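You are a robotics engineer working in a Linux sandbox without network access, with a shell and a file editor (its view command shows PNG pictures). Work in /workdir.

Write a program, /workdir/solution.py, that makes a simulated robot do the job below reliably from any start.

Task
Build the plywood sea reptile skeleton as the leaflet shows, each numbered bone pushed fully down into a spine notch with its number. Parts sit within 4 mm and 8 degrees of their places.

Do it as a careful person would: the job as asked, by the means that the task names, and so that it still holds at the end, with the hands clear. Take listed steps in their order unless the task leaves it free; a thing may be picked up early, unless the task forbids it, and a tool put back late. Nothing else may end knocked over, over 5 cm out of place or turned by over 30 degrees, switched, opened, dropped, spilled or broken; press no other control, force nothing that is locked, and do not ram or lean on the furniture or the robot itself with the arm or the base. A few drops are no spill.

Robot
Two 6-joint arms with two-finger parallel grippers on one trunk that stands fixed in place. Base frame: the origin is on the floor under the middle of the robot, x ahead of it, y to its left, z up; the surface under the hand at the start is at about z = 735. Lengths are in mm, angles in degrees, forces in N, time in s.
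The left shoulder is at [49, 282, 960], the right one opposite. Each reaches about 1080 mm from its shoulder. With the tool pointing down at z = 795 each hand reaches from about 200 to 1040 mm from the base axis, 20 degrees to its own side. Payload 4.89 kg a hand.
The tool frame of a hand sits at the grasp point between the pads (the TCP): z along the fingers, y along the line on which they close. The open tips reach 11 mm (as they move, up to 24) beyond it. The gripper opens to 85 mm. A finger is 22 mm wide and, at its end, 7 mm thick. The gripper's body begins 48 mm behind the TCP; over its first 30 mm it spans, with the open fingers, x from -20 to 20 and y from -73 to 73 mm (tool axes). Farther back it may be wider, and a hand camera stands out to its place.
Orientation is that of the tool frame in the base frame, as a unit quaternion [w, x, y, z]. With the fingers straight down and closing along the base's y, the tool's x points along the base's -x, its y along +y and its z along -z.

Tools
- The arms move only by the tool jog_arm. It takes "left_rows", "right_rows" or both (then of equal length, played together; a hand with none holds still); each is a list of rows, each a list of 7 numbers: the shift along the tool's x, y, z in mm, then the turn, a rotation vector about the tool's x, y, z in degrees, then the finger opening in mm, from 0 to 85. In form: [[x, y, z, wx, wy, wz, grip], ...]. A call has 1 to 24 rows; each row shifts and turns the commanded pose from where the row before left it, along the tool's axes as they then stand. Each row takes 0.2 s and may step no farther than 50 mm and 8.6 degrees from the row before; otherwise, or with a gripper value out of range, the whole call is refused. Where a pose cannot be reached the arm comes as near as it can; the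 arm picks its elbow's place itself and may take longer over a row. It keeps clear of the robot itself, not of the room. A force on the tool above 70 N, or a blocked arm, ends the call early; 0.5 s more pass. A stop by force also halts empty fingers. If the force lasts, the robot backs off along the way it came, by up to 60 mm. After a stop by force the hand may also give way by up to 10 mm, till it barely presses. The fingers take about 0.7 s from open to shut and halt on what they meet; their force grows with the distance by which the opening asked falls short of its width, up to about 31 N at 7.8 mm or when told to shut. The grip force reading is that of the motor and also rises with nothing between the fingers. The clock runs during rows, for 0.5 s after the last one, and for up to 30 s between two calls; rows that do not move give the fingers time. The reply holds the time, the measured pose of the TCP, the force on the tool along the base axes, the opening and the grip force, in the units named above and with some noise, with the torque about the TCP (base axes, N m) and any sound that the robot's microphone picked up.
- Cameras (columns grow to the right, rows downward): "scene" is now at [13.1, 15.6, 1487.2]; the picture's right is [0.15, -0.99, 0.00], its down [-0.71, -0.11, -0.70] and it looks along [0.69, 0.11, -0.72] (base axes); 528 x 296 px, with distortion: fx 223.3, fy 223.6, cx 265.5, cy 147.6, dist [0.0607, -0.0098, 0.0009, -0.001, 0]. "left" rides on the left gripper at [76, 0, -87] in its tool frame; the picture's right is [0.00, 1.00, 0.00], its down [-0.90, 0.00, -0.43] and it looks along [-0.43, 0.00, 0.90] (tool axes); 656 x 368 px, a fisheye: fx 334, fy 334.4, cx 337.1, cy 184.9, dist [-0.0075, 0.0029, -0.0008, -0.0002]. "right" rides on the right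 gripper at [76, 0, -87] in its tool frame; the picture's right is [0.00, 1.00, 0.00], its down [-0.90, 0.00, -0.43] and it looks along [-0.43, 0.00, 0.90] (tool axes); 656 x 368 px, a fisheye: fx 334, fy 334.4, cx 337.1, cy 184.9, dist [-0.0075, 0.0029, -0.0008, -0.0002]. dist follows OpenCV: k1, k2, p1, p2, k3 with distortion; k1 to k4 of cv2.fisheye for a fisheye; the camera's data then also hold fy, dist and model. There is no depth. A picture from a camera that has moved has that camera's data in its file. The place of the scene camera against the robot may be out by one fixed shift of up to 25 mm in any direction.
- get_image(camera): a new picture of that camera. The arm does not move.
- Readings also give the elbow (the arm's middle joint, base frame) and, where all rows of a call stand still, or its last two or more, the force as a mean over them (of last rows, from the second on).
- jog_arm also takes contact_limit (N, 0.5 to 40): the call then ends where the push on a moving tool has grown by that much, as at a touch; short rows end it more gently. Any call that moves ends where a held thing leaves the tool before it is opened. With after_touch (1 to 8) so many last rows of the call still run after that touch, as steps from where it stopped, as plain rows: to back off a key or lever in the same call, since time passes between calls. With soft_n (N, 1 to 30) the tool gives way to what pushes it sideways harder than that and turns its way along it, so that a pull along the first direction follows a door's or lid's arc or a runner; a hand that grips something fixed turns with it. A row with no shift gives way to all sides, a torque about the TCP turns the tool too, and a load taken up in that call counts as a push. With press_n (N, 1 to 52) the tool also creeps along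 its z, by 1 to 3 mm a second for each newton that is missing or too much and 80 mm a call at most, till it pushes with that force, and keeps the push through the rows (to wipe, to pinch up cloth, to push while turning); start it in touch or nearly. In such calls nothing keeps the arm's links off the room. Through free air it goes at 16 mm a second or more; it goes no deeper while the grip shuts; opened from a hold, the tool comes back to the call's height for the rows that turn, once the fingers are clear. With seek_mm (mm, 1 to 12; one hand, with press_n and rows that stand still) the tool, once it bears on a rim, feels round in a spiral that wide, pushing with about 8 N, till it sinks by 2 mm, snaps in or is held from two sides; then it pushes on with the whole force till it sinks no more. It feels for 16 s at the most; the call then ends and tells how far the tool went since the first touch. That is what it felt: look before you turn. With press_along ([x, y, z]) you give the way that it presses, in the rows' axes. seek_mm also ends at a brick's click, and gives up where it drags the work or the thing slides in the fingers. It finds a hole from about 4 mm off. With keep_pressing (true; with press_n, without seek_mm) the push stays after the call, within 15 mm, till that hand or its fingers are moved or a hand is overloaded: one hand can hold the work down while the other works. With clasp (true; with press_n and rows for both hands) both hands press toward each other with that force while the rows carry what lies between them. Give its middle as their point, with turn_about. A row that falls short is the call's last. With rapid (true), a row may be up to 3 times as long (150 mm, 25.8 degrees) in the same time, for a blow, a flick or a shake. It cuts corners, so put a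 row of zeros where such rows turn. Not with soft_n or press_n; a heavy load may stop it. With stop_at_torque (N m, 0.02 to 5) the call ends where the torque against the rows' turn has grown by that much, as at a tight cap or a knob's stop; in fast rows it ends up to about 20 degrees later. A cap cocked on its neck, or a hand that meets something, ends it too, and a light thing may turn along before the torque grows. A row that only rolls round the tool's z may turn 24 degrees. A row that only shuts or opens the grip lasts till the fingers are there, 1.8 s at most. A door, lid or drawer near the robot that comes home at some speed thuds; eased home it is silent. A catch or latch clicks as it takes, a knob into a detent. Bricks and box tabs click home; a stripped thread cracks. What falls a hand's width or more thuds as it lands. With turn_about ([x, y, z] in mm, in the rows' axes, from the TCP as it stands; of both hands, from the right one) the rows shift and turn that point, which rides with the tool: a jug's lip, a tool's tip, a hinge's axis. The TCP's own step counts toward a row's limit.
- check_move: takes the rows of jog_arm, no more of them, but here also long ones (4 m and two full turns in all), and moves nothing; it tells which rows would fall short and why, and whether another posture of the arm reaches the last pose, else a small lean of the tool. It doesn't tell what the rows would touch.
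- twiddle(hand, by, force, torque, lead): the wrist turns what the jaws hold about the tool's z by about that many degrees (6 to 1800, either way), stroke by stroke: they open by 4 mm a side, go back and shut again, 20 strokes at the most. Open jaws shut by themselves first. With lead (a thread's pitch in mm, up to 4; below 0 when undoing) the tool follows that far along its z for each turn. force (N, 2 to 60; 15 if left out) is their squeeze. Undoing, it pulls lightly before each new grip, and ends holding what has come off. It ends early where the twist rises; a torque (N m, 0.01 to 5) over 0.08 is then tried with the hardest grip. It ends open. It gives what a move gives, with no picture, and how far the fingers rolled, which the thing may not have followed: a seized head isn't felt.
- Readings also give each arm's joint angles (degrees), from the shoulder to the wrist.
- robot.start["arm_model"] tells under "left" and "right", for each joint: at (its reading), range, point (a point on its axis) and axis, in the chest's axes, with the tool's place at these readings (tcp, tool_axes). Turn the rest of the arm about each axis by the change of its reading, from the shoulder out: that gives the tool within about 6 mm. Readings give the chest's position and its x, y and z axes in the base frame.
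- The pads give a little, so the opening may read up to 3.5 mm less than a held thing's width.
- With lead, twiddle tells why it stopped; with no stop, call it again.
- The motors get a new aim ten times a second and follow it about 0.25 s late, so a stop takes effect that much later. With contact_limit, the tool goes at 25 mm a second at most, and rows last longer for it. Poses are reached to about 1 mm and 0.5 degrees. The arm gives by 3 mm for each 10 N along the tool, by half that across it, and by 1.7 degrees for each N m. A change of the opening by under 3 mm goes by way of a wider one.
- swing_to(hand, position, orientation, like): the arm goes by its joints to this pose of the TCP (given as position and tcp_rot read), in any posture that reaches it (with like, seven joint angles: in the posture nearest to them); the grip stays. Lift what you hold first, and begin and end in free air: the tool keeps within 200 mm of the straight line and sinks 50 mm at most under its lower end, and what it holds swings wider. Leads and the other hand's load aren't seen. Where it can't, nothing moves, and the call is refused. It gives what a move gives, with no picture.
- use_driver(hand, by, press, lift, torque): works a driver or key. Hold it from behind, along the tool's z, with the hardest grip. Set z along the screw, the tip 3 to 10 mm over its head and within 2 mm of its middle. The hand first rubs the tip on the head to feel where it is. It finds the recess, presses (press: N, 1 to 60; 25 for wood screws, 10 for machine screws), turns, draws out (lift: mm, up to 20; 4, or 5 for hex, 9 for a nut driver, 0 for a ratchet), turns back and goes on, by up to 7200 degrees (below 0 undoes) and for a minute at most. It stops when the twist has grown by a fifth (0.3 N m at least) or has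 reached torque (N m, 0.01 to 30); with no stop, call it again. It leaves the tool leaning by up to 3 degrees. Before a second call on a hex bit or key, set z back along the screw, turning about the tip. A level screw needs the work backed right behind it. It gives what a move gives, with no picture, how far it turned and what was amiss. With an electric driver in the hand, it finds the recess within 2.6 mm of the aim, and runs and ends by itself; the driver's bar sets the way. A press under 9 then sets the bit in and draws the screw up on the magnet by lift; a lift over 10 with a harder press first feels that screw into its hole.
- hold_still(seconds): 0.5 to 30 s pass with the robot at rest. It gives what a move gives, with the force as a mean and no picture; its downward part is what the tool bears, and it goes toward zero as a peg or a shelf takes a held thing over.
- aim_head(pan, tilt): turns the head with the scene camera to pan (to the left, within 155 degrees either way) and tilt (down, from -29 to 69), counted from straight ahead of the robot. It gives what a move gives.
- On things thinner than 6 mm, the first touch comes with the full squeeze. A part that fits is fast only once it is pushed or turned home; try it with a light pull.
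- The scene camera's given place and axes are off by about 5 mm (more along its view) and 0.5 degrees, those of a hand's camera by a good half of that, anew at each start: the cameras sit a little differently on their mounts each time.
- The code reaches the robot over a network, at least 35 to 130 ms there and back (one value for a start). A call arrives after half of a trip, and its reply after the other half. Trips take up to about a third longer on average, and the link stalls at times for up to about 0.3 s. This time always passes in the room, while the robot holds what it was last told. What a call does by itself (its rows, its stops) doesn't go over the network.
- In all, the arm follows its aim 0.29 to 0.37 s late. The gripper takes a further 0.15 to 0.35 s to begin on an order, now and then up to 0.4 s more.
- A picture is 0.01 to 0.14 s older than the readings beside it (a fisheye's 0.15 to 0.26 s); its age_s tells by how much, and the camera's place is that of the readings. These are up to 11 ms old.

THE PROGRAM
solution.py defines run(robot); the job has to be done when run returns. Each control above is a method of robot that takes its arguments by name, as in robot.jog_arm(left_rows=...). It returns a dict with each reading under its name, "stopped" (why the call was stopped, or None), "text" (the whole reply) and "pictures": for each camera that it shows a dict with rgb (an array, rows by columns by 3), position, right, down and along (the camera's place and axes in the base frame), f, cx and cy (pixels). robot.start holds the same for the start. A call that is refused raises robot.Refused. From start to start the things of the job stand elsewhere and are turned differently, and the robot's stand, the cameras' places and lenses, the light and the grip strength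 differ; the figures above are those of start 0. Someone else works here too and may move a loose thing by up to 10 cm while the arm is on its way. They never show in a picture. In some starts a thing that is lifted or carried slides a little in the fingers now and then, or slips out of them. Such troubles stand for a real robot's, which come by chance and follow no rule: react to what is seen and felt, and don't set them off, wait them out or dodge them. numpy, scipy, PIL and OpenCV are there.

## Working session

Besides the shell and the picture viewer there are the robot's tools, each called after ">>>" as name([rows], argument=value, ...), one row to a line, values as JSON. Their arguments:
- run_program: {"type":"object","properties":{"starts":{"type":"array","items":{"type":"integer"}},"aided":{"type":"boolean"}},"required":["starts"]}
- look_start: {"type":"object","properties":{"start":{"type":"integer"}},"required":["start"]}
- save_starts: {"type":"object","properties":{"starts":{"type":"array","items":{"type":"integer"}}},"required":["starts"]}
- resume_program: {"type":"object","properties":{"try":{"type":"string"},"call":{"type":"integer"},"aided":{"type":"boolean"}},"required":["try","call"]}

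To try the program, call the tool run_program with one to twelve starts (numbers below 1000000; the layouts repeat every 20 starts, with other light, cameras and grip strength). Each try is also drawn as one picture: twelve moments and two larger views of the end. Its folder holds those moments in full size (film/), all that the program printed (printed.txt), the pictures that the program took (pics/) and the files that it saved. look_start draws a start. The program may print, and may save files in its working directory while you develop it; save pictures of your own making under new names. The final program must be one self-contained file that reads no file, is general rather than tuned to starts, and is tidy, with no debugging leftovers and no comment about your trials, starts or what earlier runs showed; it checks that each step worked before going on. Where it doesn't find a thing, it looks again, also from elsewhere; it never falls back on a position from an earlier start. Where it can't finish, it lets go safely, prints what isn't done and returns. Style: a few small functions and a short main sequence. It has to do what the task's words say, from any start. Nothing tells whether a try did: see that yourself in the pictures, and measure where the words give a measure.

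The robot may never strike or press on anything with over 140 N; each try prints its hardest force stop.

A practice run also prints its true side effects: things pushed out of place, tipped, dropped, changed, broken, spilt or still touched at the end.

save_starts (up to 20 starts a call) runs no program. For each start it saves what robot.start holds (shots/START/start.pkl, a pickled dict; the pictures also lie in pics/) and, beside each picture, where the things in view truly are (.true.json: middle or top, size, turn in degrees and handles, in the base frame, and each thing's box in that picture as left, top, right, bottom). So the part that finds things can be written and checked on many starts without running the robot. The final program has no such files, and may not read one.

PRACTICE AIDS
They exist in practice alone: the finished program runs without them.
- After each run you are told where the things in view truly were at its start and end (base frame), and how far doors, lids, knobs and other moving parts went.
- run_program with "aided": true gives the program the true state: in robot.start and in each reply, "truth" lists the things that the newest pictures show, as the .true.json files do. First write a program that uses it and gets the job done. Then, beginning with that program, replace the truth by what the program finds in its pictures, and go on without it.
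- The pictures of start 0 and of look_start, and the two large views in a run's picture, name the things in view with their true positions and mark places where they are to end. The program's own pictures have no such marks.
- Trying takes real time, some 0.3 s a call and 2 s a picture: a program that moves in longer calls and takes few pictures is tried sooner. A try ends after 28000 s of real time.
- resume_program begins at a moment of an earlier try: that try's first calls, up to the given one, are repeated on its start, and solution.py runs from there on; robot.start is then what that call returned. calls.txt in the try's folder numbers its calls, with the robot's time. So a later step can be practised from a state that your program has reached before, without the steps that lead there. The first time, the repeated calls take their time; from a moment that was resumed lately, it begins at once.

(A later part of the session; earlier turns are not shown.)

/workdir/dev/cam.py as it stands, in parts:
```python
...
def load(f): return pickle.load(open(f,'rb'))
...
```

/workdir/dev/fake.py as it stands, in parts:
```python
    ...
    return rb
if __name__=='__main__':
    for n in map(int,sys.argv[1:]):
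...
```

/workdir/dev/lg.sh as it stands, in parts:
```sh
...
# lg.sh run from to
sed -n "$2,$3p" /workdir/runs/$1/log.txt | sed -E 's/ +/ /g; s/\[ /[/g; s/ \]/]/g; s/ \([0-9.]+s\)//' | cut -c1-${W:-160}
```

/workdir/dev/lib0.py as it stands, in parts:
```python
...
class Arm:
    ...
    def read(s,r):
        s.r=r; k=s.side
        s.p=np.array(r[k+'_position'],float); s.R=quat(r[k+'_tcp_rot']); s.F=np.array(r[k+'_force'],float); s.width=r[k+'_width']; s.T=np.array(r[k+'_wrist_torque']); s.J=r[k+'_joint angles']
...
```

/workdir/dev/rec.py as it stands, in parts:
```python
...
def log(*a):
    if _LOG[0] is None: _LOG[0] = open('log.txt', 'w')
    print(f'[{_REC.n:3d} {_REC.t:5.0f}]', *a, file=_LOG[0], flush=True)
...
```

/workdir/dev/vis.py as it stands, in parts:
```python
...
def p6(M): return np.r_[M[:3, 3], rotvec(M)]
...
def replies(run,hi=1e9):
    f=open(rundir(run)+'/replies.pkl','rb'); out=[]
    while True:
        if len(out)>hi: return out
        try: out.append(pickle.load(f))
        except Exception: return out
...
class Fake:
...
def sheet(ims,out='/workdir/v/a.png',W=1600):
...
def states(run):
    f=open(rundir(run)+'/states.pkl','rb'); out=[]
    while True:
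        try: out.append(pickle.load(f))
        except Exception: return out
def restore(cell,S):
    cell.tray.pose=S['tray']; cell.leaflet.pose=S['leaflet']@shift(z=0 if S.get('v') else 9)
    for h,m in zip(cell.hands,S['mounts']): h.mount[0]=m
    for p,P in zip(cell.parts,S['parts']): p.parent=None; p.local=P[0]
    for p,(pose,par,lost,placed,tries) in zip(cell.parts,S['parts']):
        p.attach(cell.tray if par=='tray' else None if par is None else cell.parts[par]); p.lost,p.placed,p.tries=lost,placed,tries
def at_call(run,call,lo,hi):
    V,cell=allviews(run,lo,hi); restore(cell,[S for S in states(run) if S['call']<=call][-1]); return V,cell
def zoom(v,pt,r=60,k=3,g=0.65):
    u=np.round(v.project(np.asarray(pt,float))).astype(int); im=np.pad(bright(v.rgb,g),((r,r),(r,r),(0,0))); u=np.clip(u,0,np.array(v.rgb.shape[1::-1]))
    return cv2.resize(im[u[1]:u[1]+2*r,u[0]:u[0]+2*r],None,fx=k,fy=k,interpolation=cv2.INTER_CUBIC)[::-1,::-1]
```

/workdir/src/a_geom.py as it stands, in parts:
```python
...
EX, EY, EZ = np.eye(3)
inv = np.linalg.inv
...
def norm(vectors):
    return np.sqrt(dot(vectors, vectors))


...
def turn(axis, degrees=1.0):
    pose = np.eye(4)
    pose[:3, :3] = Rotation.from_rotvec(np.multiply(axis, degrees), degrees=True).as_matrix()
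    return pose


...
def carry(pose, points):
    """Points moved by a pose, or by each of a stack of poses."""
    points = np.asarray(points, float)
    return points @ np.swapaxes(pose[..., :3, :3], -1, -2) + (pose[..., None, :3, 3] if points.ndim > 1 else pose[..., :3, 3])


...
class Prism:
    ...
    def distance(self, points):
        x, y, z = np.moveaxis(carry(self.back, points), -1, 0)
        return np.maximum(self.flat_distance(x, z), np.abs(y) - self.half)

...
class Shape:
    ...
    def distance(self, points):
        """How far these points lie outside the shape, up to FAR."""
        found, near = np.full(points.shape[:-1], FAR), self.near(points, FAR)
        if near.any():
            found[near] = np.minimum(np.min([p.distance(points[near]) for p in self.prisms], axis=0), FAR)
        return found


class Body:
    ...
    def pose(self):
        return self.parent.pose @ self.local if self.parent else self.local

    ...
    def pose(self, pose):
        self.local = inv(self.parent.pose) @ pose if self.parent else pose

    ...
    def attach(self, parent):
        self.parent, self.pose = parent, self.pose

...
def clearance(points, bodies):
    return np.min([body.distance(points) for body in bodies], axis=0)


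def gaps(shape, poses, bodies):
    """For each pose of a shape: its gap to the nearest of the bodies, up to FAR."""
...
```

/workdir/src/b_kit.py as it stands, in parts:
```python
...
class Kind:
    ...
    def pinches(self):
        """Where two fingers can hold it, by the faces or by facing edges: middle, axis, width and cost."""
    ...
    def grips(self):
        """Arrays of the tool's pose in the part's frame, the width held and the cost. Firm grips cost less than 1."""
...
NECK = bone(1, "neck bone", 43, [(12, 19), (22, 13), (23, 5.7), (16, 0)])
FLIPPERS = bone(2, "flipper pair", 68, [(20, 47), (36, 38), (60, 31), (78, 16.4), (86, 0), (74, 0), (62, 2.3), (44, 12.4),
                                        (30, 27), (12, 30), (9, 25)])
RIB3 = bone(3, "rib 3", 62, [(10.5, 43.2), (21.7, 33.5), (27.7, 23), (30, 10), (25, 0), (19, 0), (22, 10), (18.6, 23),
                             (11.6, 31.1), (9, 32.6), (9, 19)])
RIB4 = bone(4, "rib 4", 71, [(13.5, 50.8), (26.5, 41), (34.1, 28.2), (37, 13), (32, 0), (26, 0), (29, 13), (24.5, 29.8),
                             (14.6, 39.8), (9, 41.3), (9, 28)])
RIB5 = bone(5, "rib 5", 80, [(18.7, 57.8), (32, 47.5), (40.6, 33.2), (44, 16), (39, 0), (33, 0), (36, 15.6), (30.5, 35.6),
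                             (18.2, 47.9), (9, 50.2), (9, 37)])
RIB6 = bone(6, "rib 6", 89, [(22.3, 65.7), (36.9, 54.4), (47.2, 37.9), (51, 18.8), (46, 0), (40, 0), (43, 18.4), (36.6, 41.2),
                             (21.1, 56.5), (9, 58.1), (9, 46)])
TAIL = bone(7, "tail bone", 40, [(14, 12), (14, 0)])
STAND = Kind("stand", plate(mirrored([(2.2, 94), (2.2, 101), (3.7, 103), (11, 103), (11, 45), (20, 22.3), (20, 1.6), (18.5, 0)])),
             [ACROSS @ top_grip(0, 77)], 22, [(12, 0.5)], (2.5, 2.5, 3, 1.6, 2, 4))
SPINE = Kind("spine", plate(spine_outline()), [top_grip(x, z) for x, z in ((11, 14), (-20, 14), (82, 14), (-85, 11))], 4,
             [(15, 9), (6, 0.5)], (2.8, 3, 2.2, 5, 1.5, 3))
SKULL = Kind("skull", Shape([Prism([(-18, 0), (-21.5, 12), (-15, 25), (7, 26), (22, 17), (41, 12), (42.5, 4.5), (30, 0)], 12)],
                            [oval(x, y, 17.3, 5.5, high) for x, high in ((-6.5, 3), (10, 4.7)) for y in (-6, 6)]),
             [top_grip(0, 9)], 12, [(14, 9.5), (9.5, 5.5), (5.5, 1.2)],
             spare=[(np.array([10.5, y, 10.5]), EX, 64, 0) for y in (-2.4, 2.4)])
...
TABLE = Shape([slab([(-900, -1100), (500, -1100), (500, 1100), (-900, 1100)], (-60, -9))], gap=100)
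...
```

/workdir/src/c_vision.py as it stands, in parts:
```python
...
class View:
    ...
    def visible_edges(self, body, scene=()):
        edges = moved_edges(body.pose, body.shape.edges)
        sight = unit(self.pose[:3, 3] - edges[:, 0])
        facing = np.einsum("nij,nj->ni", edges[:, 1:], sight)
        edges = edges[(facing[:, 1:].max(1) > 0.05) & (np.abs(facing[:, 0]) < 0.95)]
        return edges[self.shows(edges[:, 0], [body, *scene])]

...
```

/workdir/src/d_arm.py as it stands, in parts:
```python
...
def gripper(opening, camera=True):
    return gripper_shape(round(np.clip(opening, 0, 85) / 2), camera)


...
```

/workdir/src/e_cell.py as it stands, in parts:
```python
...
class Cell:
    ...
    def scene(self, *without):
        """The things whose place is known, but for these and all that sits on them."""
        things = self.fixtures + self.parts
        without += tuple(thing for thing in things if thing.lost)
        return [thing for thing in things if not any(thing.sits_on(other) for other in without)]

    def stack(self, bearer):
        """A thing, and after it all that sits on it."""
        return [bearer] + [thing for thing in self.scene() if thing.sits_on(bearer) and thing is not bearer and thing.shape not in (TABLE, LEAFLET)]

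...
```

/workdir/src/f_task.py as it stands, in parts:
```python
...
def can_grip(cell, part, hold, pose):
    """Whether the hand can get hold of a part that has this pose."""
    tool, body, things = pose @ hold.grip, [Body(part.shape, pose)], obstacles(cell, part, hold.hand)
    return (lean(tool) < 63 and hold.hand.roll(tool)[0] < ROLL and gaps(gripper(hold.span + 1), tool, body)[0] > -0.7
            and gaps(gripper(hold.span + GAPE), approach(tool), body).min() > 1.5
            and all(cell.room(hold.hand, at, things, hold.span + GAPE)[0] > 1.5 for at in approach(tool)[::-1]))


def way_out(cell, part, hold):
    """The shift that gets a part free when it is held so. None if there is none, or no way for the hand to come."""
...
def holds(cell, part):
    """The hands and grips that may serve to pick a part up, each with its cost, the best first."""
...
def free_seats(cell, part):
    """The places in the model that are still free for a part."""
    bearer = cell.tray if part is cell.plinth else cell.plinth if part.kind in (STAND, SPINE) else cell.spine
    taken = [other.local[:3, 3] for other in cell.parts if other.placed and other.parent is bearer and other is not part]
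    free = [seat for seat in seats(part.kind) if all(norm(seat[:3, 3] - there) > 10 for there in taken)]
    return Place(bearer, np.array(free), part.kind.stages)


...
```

```bash
cd /workdir; for s in 40 55 53; do echo == $s; grep -nE "FORCED|located|TROUBLE|SET DOWN|PLAN (tail|flip)| plan .*(span (4|[5-9]|1[0-35-9]|[2-9][0-9])\.)" runs/017_start$s/log.txt | sed -E 's/ +/ /g; s/\[ /[/g' | cut -c1-190 | tail -32; done
```

```text
== 40
42:[152 236] plan left grip [0. 0. 101. 127.28 127.28 0. ] span 22.0 lean 0/0 out [0. 0. 28.] to plinth [-55. 0. 13. -0. -0. -90.] (0.7s)
60:[184 273] plan left grip [0. 0. 101. 127.28 127.28 0. ] span 22.0 lean 0/0 out [0. 0. 28.] to plinth [55. 0. 13. -0. -0. -90.] (0.5s)
78:[216 309] plan left grip [11. 0. 38. 180. 0. 0.] span 4.0 lean 0/0 out [0. 0. 28.] to plinth [0. 0. 101. 0. 0. 0.] (1.8s)
112:[275 383] TROUBLE in travel : the rib 5 slipped out of the right hand
122:[304 419] located [852.08 -190.98 796.44 0.08 -0.2 -90.12] (12.6s)
267:[551 740] PLAN flipper pair #11 try 1 at [724.31 421.89 784.51 0.01 0. 89.8 ]
284:[585 790] PLAN flipper pair #12 try 1 at [789.31 421.66 784.5 0.01 0. 89.8 ]
301:[616 829] PLAN tail bone #13 try 1 at [601.79 -302.69 756.47 0.01 0. 89.8 ]
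323:[653 874] PLAN tail bone #14 try 1 at [604.17 382.31 756.51 0.01 0. 89.8 ]
331:[671 910] TROUBLE in travel : the tail bone slipped out of the left hand
356:[720 979] located [726.02 -67.16 758.27 138.42 11.08 -105.54] (14.7s)
357:[720 979] PLAN tail bone #14 try 2 at [726.02 -67.16 758.27 138.42 11.08 -105.54]
360:[720 979] TROUBLE in plan_move : no hand can get at the tail bone
361:[720 979] PLAN tail bone #14 try 3 at [726.02 -67.16 758.27 138.42 11.08 -105.54]
364:[720 979] TROUBLE in plan_move : no hand can get at the tail bone
373:[747 1042] located [725.85 -67.36 758.28 138.22 10.75 -105.69] (15.2s)
374:[747 1042] PLAN tail bone #14 try 4 at [725.85 -67.36 758.28 138.22 10.75 -105.69]
377:[747 1042] TROUBLE in plan_move : no hand can get at the tail bone
378:[747 1042] PLAN tail bone #14 try 5 at [725.85 -67.36 758.28 138.22 10.75 -105.69]
381:[747 1042] TROUBLE in plan_move : no hand can get at the tail bone
390:[774 1106] located [725.85 -67.32 758.22 138.2 10.67 -105.54] (14.7s)
398:[787 1136] FORCED DROP neck bone at [632.67 109.59 979.1 ]
399:[789 1143] TROUBLE in travel : the neck bone slipped out of the right hand
433:[934 1363] located [314.51 148.63 737.19 -14.6 -119.65 119.57] (55.1s)
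499:[1039 1528] plan left grip [0. 0. 33. 0. 180. 0.] span 12.0 lean 2/0 out [0. 0. 16.] to spine [200. 0. 75. 0. 0. 0.] (0.4s)
506:[1053 1551] TROUBLE in travel : the skull slipped out of the left hand
515:[1085 1592] located [770.95 282.53 744.36 -0.38 0.9 -43.42] (19.3s)
517:[1085 1592] plan left grip [0. 0. 33. 0. 180. 0.] span 12.0 lean 1/0 out [0. 0. 16.] to spine [200. 0. 75. 0. 0. 0.] (0.5s)
813:[1351 1899] PLAN tail bone #14 try 6 at [725.85 -67.32 758.22 138.2 10.67 -105.54]
816:[1351 1899] TROUBLE in plan_move : no hand can get at the tail bone
817:[1351 1899] PLAN tail bone #14 try 7 at [725.85 -67.32 758.22 138.2 10.67 -105.54]
820:[1351 1899] TROUBLE in plan_move : no hand can get at the tail bone
== 55
42:[137 204] plan left grip [0. 0. 101. 127.28 127.28 0. ] span 22.0 lean 0/0 out [0. 0. 28.] to plinth [55. 0. 13. 0. 0. 90.] (0.7s)
61:[172 249] plan left grip [0. 0. 101. 127.28 127.28 0. ] span 22.0 lean 0/0 out [0. 0. 28.] to plinth [-55. 0. 13. 0. 0. 90.] (0.5s)
81:[206 287] plan right grip [11. 0. 38. 0. 180. 0.] span 4.0 lean 0/0 out [0. 0. 28.] to plinth [0. 0. 101. 0. 0. 180.] (2.3s)
242:[490 637] PLAN flipper pair #11 try 1 at [665.2 269.6 784.03 -0.04 -0.01 90.47]
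264:[526 683] PLAN flipper pair #12 try 1 at [730.2 270.14 784.07 -0.04 -0.01 90.47]
282:[558 722] PLAN tail bone #13 try 1 at [551.21 -456.38 756.19 -0.04 -0.01 90.47]
303:[594 766] PLAN tail bone #14 try 1 at [545.55 228.6 755.96 -0.04 -0.01 90.47]
310:[608 786] FORCED DROP tail bone at [545.4 227.9 983.3]
311:[610 791] TROUBLE in travel : the tail bone slipped out of the left hand
319:[643 831] located [541.46 271.64 746.13 45.61 95.2 96.71] (7.9s)
320:[643 831] PLAN tail bone #14 try 2 at [541.46 271.64 746.13 45.61 95.2 96.71]
323:[643 831] TROUBLE in plan_move : no hand can get at the tail bone
324:[643 831] PLAN tail bone #14 try 3 at [541.46 271.64 746.13 45.61 95.2 96.71]
327:[643 831] TROUBLE in plan_move : no hand can get at the tail bone
335:[670 894] located [541.33 271.69 746.3 44.99 95.53 95.67] (7.3s)
336:[670 894] PLAN tail bone #14 try 4 at [541.33 271.69 746.3 44.99 95.53 95.67]
339:[670 894] TROUBLE in plan_move : no hand can get at the tail bone
340:[670 894] PLAN tail bone #14 try 5 at [541.33 271.69 746.3 44.99 95.53 95.67]
343:[670 894] TROUBLE in plan_move : no hand can get at the tail bone
349:[697 956] located [541.31 271.62 746.37 44.83 95.64 95.42] (6.2s)
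412:[802 1093] plan right grip [20.27 0. 26.79 178.46 0. 23.49] span 12.0 lean 15/15 out [0. 0. 16.] to tray [-67.58 137.42 0. -0. -0. -135. ] (5.5s)
423:[832 1137] plan left grip [0. 0. 33. 0. 180. 0.] span 12.0 lean 1/0 out [0. 0. 16.] to spine [200. 0. 75. 0. 0. 0.] (0.5s)
779:[1131 1460] PLAN tail bone #14 try 6 at [541.31 271.62 746.37 44.83 95.64 95.42]
782:[1131 1460] TROUBLE in plan_move : no hand can get at the tail bone
783:[1131 1460] PLAN tail bone #14 try 7 at [541.31 271.62 746.37 44.83 95.64 95.42]
786:[1131 1460] TROUBLE in plan_move : no hand can get at the tail bone
792:[1160 1530] located [541.41 271.67 746.23 45.22 95.62 95.45] (6.2s)
793:[1160 1530] PLAN tail bone #14 try 8 at [541.41 271.67 746.23 45.22 95.62 95.45]
796:[1160 1530] TROUBLE in plan_move : no hand can get at the tail bone
797:[1160 1530] PLAN tail bone #14 try 9 at [541.41 271.67 746.23 45.22 95.62 95.45]
800:[1160 1530] TROUBLE in plan_move : no hand can get at the tail bone
804:[1187 1592] located [541.39 271.73 746.3 -83.28 39. -42.19] (5.6s)
== 53
156:[378 488] located [837.5 -240.01 757.85 -73.92 52.75 -68.37] (29.4s)
160:[378 488] plan right grip [43.79 -23.1 -30.28 -83.81 72.03 52.12] span 9.5 lean 13/15 out [0. 0. 28.] to tray [-63.33 -141.67 2. -41.77 100.84 -100.84] (14.9s)
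205:[462 627] TROUBLE in travel : the rib 3 slipped out of the right hand
224:[510 690] located [744.9 10.22 778.44 -0.23 -0.05 -0.18] (19.1s)
308:[655 885] PLAN flipper pair #11 try 1 at [718.75 345.29 784.61 0.02 -0.06 89.8 ]
315:[669 906] FORCED DROP flipper pair at [708.14 288.38 991.06]
316:[671 911] TROUBLE in travel : the flipper pair slipped out of the left hand
328:[704 951] located [756. 345.2 757.48 68.49 68.17 69.34] (13.4s)
329:[704 951] PLAN flipper pair #11 try 2 at [756. 345.2 757.48 68.49 68.17 69.34]
332:[704 951] TROUBLE in plan_move : no hand can get at the flipper pair
333:[704 951] PLAN flipper pair #11 try 3 at [756. 345.2 757.48 68.49 68.17 69.34]
336:[704 951] TROUBLE in plan_move : no hand can get at the flipper pair
347:[734 1016] located [756. 345.21 757.34 -68.57 68.84 -70.01] (12.9s)
348:[734 1016] PLAN flipper pair #11 try 4 at [756. 345.21 757.34 -68.57 68.84 -70.01]
351:[734 1016] TROUBLE in plan_move : no hand can get at the flipper pair
352:[734 1016] PLAN flipper pair #11 try 5 at [756. 345.21 757.34 -68.57 68.84 -70.01]
355:[734 1016] TROUBLE in plan_move : no hand can get at the flipper pair
366:[764 1081] located [756.13 345.16 757.34 -68.5 68.8 -70.08] (12.5s)
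367:[764 1081] PLAN flipper pair #12 try 1 at [783.9 344.96 784.57 0.05 0.13 89.73]
390:[801 1134] PLAN tail bone #13 try 1 at [596.25 -379.26 755.95 0.02 -0.06 89.8 ]
413:[840 1182] PLAN tail bone #14 try 1 at [598.67 305.72 756.39 0.12 0.35 89.29]
496:[981 1354] plan left grip [0. 0. 33. 180. 0. 0.] span 12.0 lean 1/0 out [0. 0. 16.] to spine [200. 0. 75. 0. 0. 0.] (0.5s)
915:[1326 1702] PLAN flipper pair #11 try 6 at [756.13 345.16 757.34 -68.5 68.8 -70.08]
918:[1326 1702] plan left grip [-19.48 -23.12 -2.63 -90.01 -30.88 16.31] span 17.0 lean 30/30 out [0. 0. 16.] to tray [-79.24 134.24 2. -84.92 -35.18 35.18] (25.8s)
926:[1341 1753] TROUBLE in travel : the flipper pair slipped out of the left hand
935:[1371 1793] located [730.88 294.41 757.34 -18.15 117.21 -118.19] (12.8s)
936:[1371 1793] PLAN flipper pair #11 try 7 at [730.88 294.41 757.34 -18.15 117.21 -118.19]
939:[1371 1793] plan left grip [44.99 -23.04 -16.6 -91.37 36.15 -11.01] span 23.0 lean 30/30 out [0. 0. 16.] to tray [-75. 124. 2. -0. -127.28 127.28] (14.3s)
943:[1381 1831] TROUBLE in pick : the flipper pair slipped out of the left hand
952:[1410 1867] located [726.81 303.95 757.34 88.21 17.86 18.05] (12.1s)
953:[1410 1867] PLAN flipper pair #11 try 8 at [726.81 303.95 757.34 88.21 17.86 18.05]
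956:[1410 1867] plan left grip [-45.27 21.44 -14.55 -72.47 -118.88 95.65] span 24.0 lean 45/45 out [0. 0. 16.] to tray [-69. -0. 2. 69.28 69.28 69.28] (28.3s)
```

```bash
cd /workdir; cat > dev/t49.py <<'E'
from vis import *
ims=[]
for run,call,lo,hi,k in (('017_start40',747,721,747,14),('017_start55',670,644,670,14),('017_start53',734,705,734,11),('017_start53',1371,1342,1371,11)):
    V,cell=at_call(run,call,lo,hi); part=cell.parts[k]; part.lost=False
    vs=sorted(V.values(),key=lambda v:-len(v.visible_edges(part,cell.scene())))
    for v in vs[0:7:2]: ims.append(zoom(v,part.middle,r=100,k=2))
sheet(ims)
E
./py dev/t49.py
```

```text
(no output)
```

View /workdir/v/a.png

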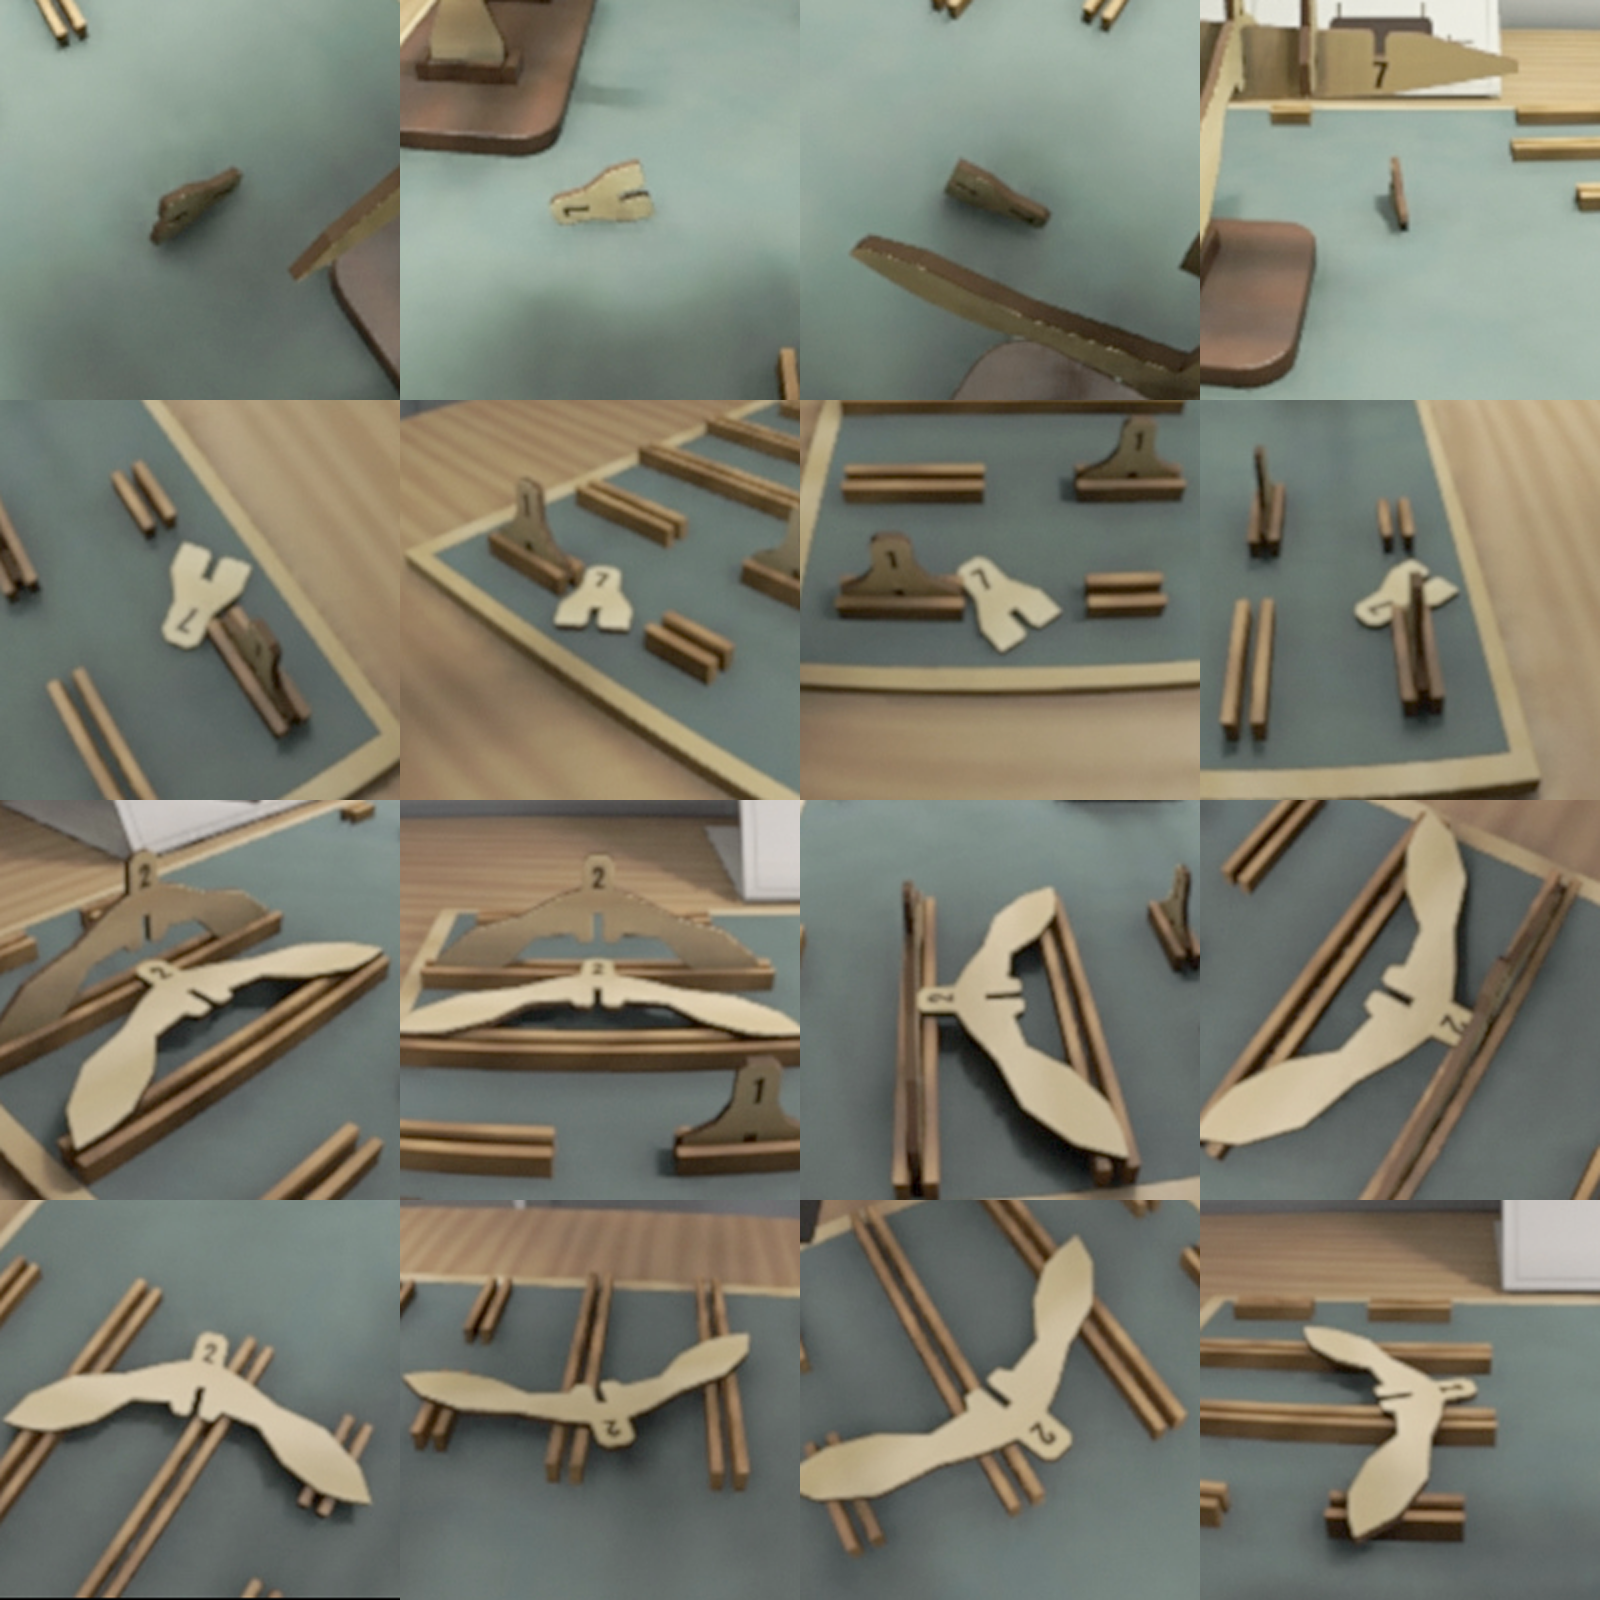

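```bash
cd /workdir; cat > dev/drops.py <<'E'
"""random resting poses of dropped parts -> dev/drops.pkl"""
from vis import *
from scipy.spatial import ConvexHull
def cell_at(run,S):
    Rp=replies(run,0); cell=Cell(Fake(Rp[0][2])); restore(cell,S)
    for h in cell.hands: h.local=h.rest; h.shape=gripper(85)
    return cell
def body_points(kind):
    p=kind.shape.prisms[0]; g=np.stack(np.mgrid[p.low[0]:p.high[0]:2.5,0:1,p.low[2]:p.high[2]:2.5],-1).reshape(-1,3); g=g[p.distance(g)<0]
    return np.vstack([g+s*p.half*EY for s in (1,-1)]+[kind.shape.points]),g.mean(0)
def heightmap(cell,part,c,R):
    g=np.stack(np.mgrid[-R:R:1.,-R:R:1.,0:1],-1)[:,:,0]+(c[0],c[1],0); z0=cell.tray.pose[2,3]; H=np.full(g.shape[:2],z0-9)
    sc=[b for b in cell.scene(part) if norm((b.middle-c)[:2])<R*1.5+b.shape.radius and b.shape is not TABLE]
    for z in (0,10.3,13,25,35,45,60):
        H[clearance(g+(z0+z-0.4)*EZ,sc)<0.1]=z0+z
    return H
def drop(cell,part,c,rng):
    pts,com=body_points(part.kind); R=int(part.shape.radius+25); H=heightmap(cell,part,c,R); u=rng.random()
    if u<0.8:
        A=turn(EX,rng.choice([90,-90])); t=rng.normal(size=(1500,3))*(1,1,0)*rng.choice([2,6,20],(1500,1)); t[0]=0; mode='flat'
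    else:
        o=part.shape.prisms[0].outline; hull=ConvexHull(o); ok=[]
        for (i,j),eq in zip(hull.simplices,hull.equations):
            d=o[j]-o[i]; s=(com[[0,2]]-o[i])@d/(d@d)
            if 0.05<s<0.95: ok.append((np.sqrt(d@d),eq[:2]))
        w=np.array([k[0] for k in ok]); n=ok[rng.choice(len(ok),p=w/w.sum())][1]; A=turn(EY,np.degrees(np.arctan2(n[0],-n[1]))); t=np.zeros((1,3)); mode='edge'
    Rm=Rotation.from_rotvec(t,degrees=True).as_matrix()@(turn(EZ,rng.uniform(0,360))@A)[:3,:3]
    P=(pts-com)@Rm.swapaxes(1,2); i=np.clip(P[...,:2]+R+0.5,0,2*R-1).astype(int); z=(H[i[...,0],i[...,1]]-P[...,2]).max(1); k=z.argmin()
    M=np.eye(4); M[:3,:3]=Rm[k]; M[:3,3]=np.array([c[0],c[1],z[k]])-Rm[k]@com
    if gaps(part.shape,M,cell.scene(part))[0]<-1.2 or z[k]>cell.tray.pose[2,3]+50 or mode=='edge' and (carry(M,pts)[:,2].min()>cell.tray.pose[2,3]+1): return None
    return M,mode+f'{norm(t[k]):.0f}'
if __name__=='__main__':
    rng=np.random.default_rng(1); out=[]; runs=['017_start44','017_start46','017_start48','017_start50','016_start39']; SS={r:states(r) for r in runs}
    while len(out)<240:
        run=rng.choice(runs); S=SS[run][rng.integers(1,len(SS[run])-1)]; cell=cell_at(run,S)
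        todo=[p for p in cell.parts if not p.placed]
        if not todo or any(p.lost for p in cell.parts) or todo[0] is cell.plinth: continue
        part=todo[0]; pl=free_seats(cell,part); seat=(pl.bearer.pose@pl.seat[0])[:3,3]; u=rng.random(); a=part.middle
        for _ in range(20):
            where='rack' if u<0.45 else 'way' if u<0.75 else 'seat'
            c=(a if u<0.45 else a+(seat-a)*rng.random() if u<0.75 else seat)+rng.normal(size=3)*(40 if u<0.75 else 60)
            r=drop(cell,part,c,rng)
            if r: out.append((run,S,cell.parts.index(part),r[0],where+' '+r[1])); break
    pickle.dump(out,open('/workdir/dev/drops.pkl','wb'))
E
time ./py dev/drops.py
cat > dev/t50.py <<'E'
from drops import *
D=pickle.load(open('/workdir/dev/drops.pkl','rb')); lo,step=map(int,sys.argv[1:3]); bad=[]; t0=time.time()
for n in range(lo,len(D),step):
    run,S,k,M,what=D[n]; cell=cell_at(run,S); part=cell.parts[k]; part.attach(None); part.pose=M; part.tries=2
    ok=next((h for c,h in holds(cell,part) if can_grip(cell,part,h,part.pose) and way_out(cell,part,h) is not None),None)
    if ok is None: bad.append(n); print(n,part.kind.name,what,p6(inv(cell.tray.pose)@M)[:3].round(),len(holds(cell,part)),end=' | ')
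print('\nbad',bad,round(time.time()-t0))
E
(./py dev/t50.py 0 2 > /tmp/o0 & ./py dev/t50.py 1 2 > /tmp/o1; wait); cat /tmp/o0 /tmp/o1
```

```text
Still running in the background as job /tmp/bash_jobs.1000/5efbd21dcbf0 (pid 4528).
real	6m5.525s
user	4m12.286s
sys	2m18.954s
```

```bash
cd /workdir; ls -la dev/drops.pkl; cat /tmp/o0 /tmp/o1; ps aux | grep t50 | head
```

```text
-rw-r--r-- 1 agent agent 435508 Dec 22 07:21 dev/drops.pkl
4 rib 3 rack flat42 [-150.  380.   25.] 3023 | 6 tail bone way flat24 [-228. -297.    7.] 330 | 22 neck bone rack flat0 [-225.  419.    2.] 276 | 26 tail bone rack flat22 [-294.  350.   -1.] 90 | 32 tail bone way flat18 [-223.  116.   10.] 406 | 44 tail bone seat flat0 [-169.    2.   12.] 333 | 50 tail bone way flat24 [-157. -115.    8.] 251 | 60 stand way flat18 [-42. 320.   9.] 116 | 76 neck bone way flat25 [-205.  112.   11.] 339 | 146 rib 4 way flat11 [-232.  -22.   23.] 2269 | 152 tail bone rack flat40 [-201. -388.   10.] 1052 | 158 rib 5 way flat0 [-178.   12.   12.] 1453 | 218 tail bone rack flat22 [-240.  349.    7.] 156 | 232 flipper pair seat flat0 [-193.   22.   12.] 907 | 
bad [4, 6, 22, 26, 32, 44, 50, 60, 76, 146, 152, 158, 218, 232] 486
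3 tail bone way flat40 [-261.  115.   10.] 983 | 9 tail bone way flat0 [-313.   52.   -7.] 211 | 33 tail bone seat flat0 [-284. -189.    2.] 427 | 67 tail bone seat flat44 [-117. -297.   11.] 2377 | 77 stand way flat14 [-105.  347.    8.] 392 | 85 tail bone rack flat0 [-326.   42.   -7.] 262 | 107 tail bone rack flat27 [-178. -394.    9.] 1104 | 143 tail bone rack flat0 [-161.  333.    2.] 315 | 147 neck bone rack flat0 [-225.  321.    2.] 204 | 155 tail bone rack flat44 [-241.  295.   12.] 1830 | 175 tail bone rack flat0 [-251. -392.   12.] 779 | 183 neck bone way flat22 [-232.  305.    8.] 240 | 185 rib 3 way flat0 [-245.   13.   12.] 870 | 195 neck bone seat flat0 [-214.  315.    2.] 253 | 209 tail bone seat flat24 [-208. -122.    7.] 229 | 221 tail bone way flat15 [-229.  137.    5.] 566 | 
bad [3, 9, 33, 67, 77, 85, 107, 143, 147, 155, 175, 183, 185, 195, 209, 221] 446
agent     4673  0.0  0.0   4320  2684 ?        S    07:54   0:00 grep t50
```

```bash
cd /workdir; python3 - <<'E'
import re,glob,numpy as np
for f in sorted(glob.glob('runs/01[567]*/log.txt')):
    L=open(f).read().split('\n')
    for i,l in enumerate(L):
        m=re.search(r'PLAN (.*) #\d+ try (\d+)',l)
        if m: nm=m[1]
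        m=re.search(r' plan (\w+) grip \[(.*?)\] span (\S+) lean (\d+)/(\d+) .* to (\w+)',l)
        if m and int(m[4])+int(m[5])>12 and nm!='plinth':
            out=[]
            for k in L[i+1:]:
                if 'PLAN' in k or 'LOCATE' in k: break
                if 'TROUBLE' in k: out.append(k.split('TROUBLE in')[1][:50])
                if 'put done' in k: out.append('done')
                if 'picked' in k: out.append('w'+k.split('width')[1].split()[0])
                if 'FORCED' in k: out.append('FORCED')
            print(f[5:-8],nm,np.round(np.array(m[2].split(),float)[:3]),m[3],m[4],m[5],m[6],*out)
E
```

```text
015_start11 skull [10. 15. 19.] 64.0 33 57 tray  travel : the left hand finds no clear way
015_start11 skull [10. 15. 19.] 64.0 33 57 tray  travel : the left hand finds no clear way
015_start11 skull [10. 15. 19.] 64.0 33 57 tray  travel : the left hand finds no clear way
015_start11 skull [10. 15. 19.] 64.0 33 57 spine  travel : the left hand finds no clear way
015_start11 skull [10. 15. 19.] 64.0 33 57 tray  travel : the left hand finds no clear way
015_start11 rib 5 [-0. 19. 36.] 14.5 60 30 spine w14.3 done
015_start11 skull [10. 15. 19.] 64.0 33 57 tray  travel : the left hand finds no clear way
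015_start11 skull [10. 15. 19.] 64.0 33 57 tray  travel : the left hand finds no clear way
015_start11 skull [10. 15. 19.] 64.0 33 57 spine  travel : the left hand finds no clear way
015_start11 skull [10. 15. 19.] 64.0 33 57 tray  travel : the left hand finds no clear way
015_start17 skull [10. 15. 19.] 64.0 33 57 tray w64.1 done
015_start9 skull [10.  0. 28.] 12.0 15 30 spine w12.2  put : the spine is not where it was  travel : the left hand finds no clear way
016_start11 neck bone [ -0. -23.  25.] 14.5 30 60 spine w14.1 done
016_start11 skull [10. 17. 14.] 64.0 15 15 tray w64.2 done
016_start11 skull [10. 14. 18.] 64.0 61 30 tray w63.4 done
016_start11 skull [16.  0. 33.] 12.0 15 15 tray w12.6 done
016_start22 tail bone [-0. 19. 36.] 14.5 60 30 spine w14.3 done
016_start22 skull [ 10. -16.  13.] 64.0 16 15 tray w63.8 done
016_start22 skull [ 10. -15.  18.] 64.0 29 60 tray
016_start32 rib 4 [ -0. -23.  25.] 14.5 30 30 tray w14.4 done
016_start32 rib 4 [ -0. -23.  25.] 14.5 30 60 spine w14.2 done
016_start39 tail bone [-0. 23. 18.] 14.5 7 15 tray w14.6 done
016_start39 tail bone [-0. 23. 25.] 14.5 29 60 spine w14.6 done
016_start5 stand [ -0. -23.  68.] 22.5 30 60 plinth w22.0  travel : the stand slipped out of the left hand
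016_start5 stand [ -0. -23.  51.] 22.5 30 60 plinth w21.8 done
017_start40 neck bone [ -0. -23.  25.] 14.5 30 60 spine w14.5 done
017_start46 stand [ -0. -23.  91.] 22.5 30 60 plinth w22.0 done
017_start46 tail bone [-19.   0.  22.] 4.0 45 60 spine w4.0 done
017_start48 tail bone [-25.   0.  11.] 4.0 45 60 spine w3.8 done
017_start50 rib 3 [-0. 23. 25.] 14.5 30 60 spine w14.6 done
017_start53 rib 6 [ 44. -23. -30.] 9.5 13 15 tray w9.6 done
017_start53 rib 6 [ -0. -23.  25.] 14.5 30 60 spine w14.3 done
017_start53 flipper pair [-19. -23.  -3.] 17.0 30 30 tray w17.3  travel : the flipper pair slipped out of the left
017_start53 flipper pair [ 45. -23. -17.] 23.0 30 30 tray  pick : the flipper pair slipped out of the left h
017_start53 flipper pair [-45.  21. -15.] 24.0 45 45 tray
017_start55 skull [20.  0. 27.] 12.0 15 15 tray w12.4 done
```

```bash
cd /workdir; cat > dev/t51.py <<'E'
from vis import *
for k in (NECK,FLIPPERS,RIB3,RIB4,RIB5,RIB6,TAIL,STAND,SPINE,SKULL):
    P=[(m,a,s,c) for m,a,s,c in k.pinches() if a is not EY]
    print(k.name,len(k.grips[0]),' '.join(f'({m[0]:.0f},{m[2]:.0f})w{s:.0f}:{np.degrees(np.arccos(1-c/20)):.0f}' for m,a,s,c in P if m[0]>-1 or k in (SKULL,))[:600])
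E
./py dev/t51.py; sed -n 918,946p runs/017_start53/log.txt | sed -E 's/ +/ /g' | cut -c1-170 | grep -v "?"
```

```text
neck bone 11522 (12,-7)w21:8 (9,-7)w21:22 (-0,15)w14:0 (-0,22)w14:0 (0,14)w28:0
flipper pair 27074 (64,-27)w22:10 (59,-24)w23:10 (55,-20)w24:10 (54,-20)w24:13 (48,-17)w23:13 (30,-7)w14:20 (24,-4)w16:20 (18,-3)w18:20 (12,-4)w25:21 (-0,15)w14:0 (-0,22)w14:0 (0,14)w28:0
rib 3 21026 (6,-12)w7:0 (6,-5)w7:0 (23,-30)w6:10 (25,-21)w8:5 (24,-15)w9:5 (23,-10)w8:15 (19,-5)w9:11 (16,-1)w9:8 (-0,15)w14:0 (-0,22)w14:0 (0,14)w28:0
rib 4 24482 (6,-12)w7:0 (6,-5)w7:0 (30,-38)w7:8 (32,-32)w7:8 (32,-28)w8:4 (31,-23)w8:4 (30,-18)w9:4 (29,-14)w8:16 (25,-7)w9:14 (21,-4)w9:8 (17,-0)w8:8 (13,2)w10:22 (-0,15)w14:0 (-0,22)w14:0 (0,14)w28:0
rib 5 29378 (6,-12)w7:0 (6,-5)w7:0 (36,-48)w7:6 (38,-43)w7:6 (39,-37)w8:6 (39,-34)w8:4 (38,-28)w9:4 (37,-23)w9:4 (35,-19)w9:16 (33,-14)w8:14 (29,-9)w9:14 (27,-7)w9:7 (23,-3)w9:7 (13,2)w11:14 (-0,15)w14:0 (-0,22)w14:0 (0,14)w28:0
rib 6 31682 (6,-12)w7:0 (6,-6)w7:0 (44,-57)w6:6 (45,-51)w7:6 (46,-44)w8:6 (46,-40)w8:4 (45,-34)w9:4 (43,-27)w9:4 (42,-23)w9:16 (39,-17)w8:13 (35,-12)w9:13 (32,-8)w9:7 (27,-5)w9:7 (17,1)w11:18 (-0,15)w14:0 (-0,22)w14:0 (0,14)w28:0
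tail bone 9506 (8,-9)w12:0 (8,-3)w12:0 (-0,15)w14:0 (-0,22)w14:0 (0,14)w28:0
stand 18434 (2,17)w48:22 (-0,5)w40:0 (-0,12)w40:0 (-0,19)w40:0 (-1,17)w42:22 (-0,48)w22:0 (-0,54)w22:0 (-0,60)w22:0 (-0,65)w22:0 (-0,71)w22:0 (-0,77)w22:0 (-0,83)w22:0 (-0,88)w22:0
spine 69992 (200,79)w16:0 (200,84)w16:0 (66,12)w24:0 (55,28)w18:0 (50,17)w34:4 (44,12)w25:0 (33,29)w18:0 (35,17)w35:4 (28,17)w35:4 (22,13)w26:0 (11,30)w18:0 (14,17)w36:3 (6,18)w36:3 (0,13)w27:0 (79,18)w36:20 (85,19)w34:20 (91,21)w32:20 (103,25)w29:10 (108,28)w28:10 (114,30)w26:10 (130,37)w25:3 (136,40)w24:3 (152,47)w23:2 (158,50)w23:2 (163,53)w22:2 (174,58)w21:10 (180,60)w20:10 (185,62)w19:10 (191,64)w18:10
skull 8354 (30,7)w15:15 (23,8)w17:15
[1326 1702] plan left grip [-19.48 -23.12 -2.63 -90.01 -30.88 16.31] span 17.0 lean 30/30 out [ 0. 0. 16.] to tray [-79.24 134.24 2. -84.92 -35.18 35.18] (25.8s)
[1331 1738] fit flipper pair v1 0.78 d[ 0.46 -0.82 0.05 -1.31 -0.31 -0.52] (0.2s)
[1335 1743] creep True to 0.0: off [-0.71 -0.74 -0.78] F [0.2, 0.3, 0.3] (0.0s)
[1339 1746] fit flipper pair v1 0.39 d[ 1.7 -2.67 -1.28 -1.72 1.05 -2.66] slid [ 1.08 -3.34 -1.39 -1.73 1.05 -2.6 ] (0.1s)
[1339 1746] fit flipper pair v1 0.79 d[-0.12 -0.04 -2.43 -0.55 6.46 0.34] slid [-0.12 -0.04 -2.43 -0.55 6.46 0.34] (0.1s)
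[1339 1746] picked width 17.3 (0.6s)
[1339 1746] put on tray at [847.59 4.87 744.39 0.05 -0.03 -0.2 ]
[1341 1753] STOP stopped in row 19 (left hand): the held thing left the tool; the commanded pose is now the measured one
[1341 1753] TROUBLE in travel : the flipper pair slipped out of the left hand
[1343 1756] LOCATE flipper pair near [731.2 271.78 899.67]
[1371 1793] cloud 11193 from 9 views about [731.2 271.78 790.39] (6.3s)
[1371 1793] located [ 730.88 294.41 757.34 -18.15 117.21 -118.19] (12.8s)
[1371 1793] PLAN flipper pair #11 try 7 at [ 730.88 294.41 757.34 -18.15 117.21 -118.19]
[1371 1793] regrip places 16 1 (1.9s)
[1371 1793] regrip places 6 2 (4.8s)
[1371 1793] plan left grip [ 44.99 -23.04 -16.6 -91.37 36.15 -11.01] span 23.0 lean 30/30 out [ 0. 0. 16.] to tray [ -75. 124. 2. -0. -127.28 127.28] (14.3s)
[1375 1824] fit flipper pair v1 0.88 d[-0.22 -1.36 0.19 0.21 0. 0.01] (0.1s)
[1379 1828] creep True to 0.0: off [ 0.47 1.06 -0.1 ] F [0.6, 0.2, 0.0] (0.0s)
[1381 1831] STOP stopped in row 2 (left hand): the held thing left the tool; the commanded pose is now the measured one
[1381 1831] TROUBLE in pick : the flipper pair slipped out of the left hand
[1383 1834] LOCATE flipper pair near [729.07 298.99 769.74]
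[1410 1867] cloud 11046 from 9 views about [729.07 298.99 790.39] (6.3s)
```

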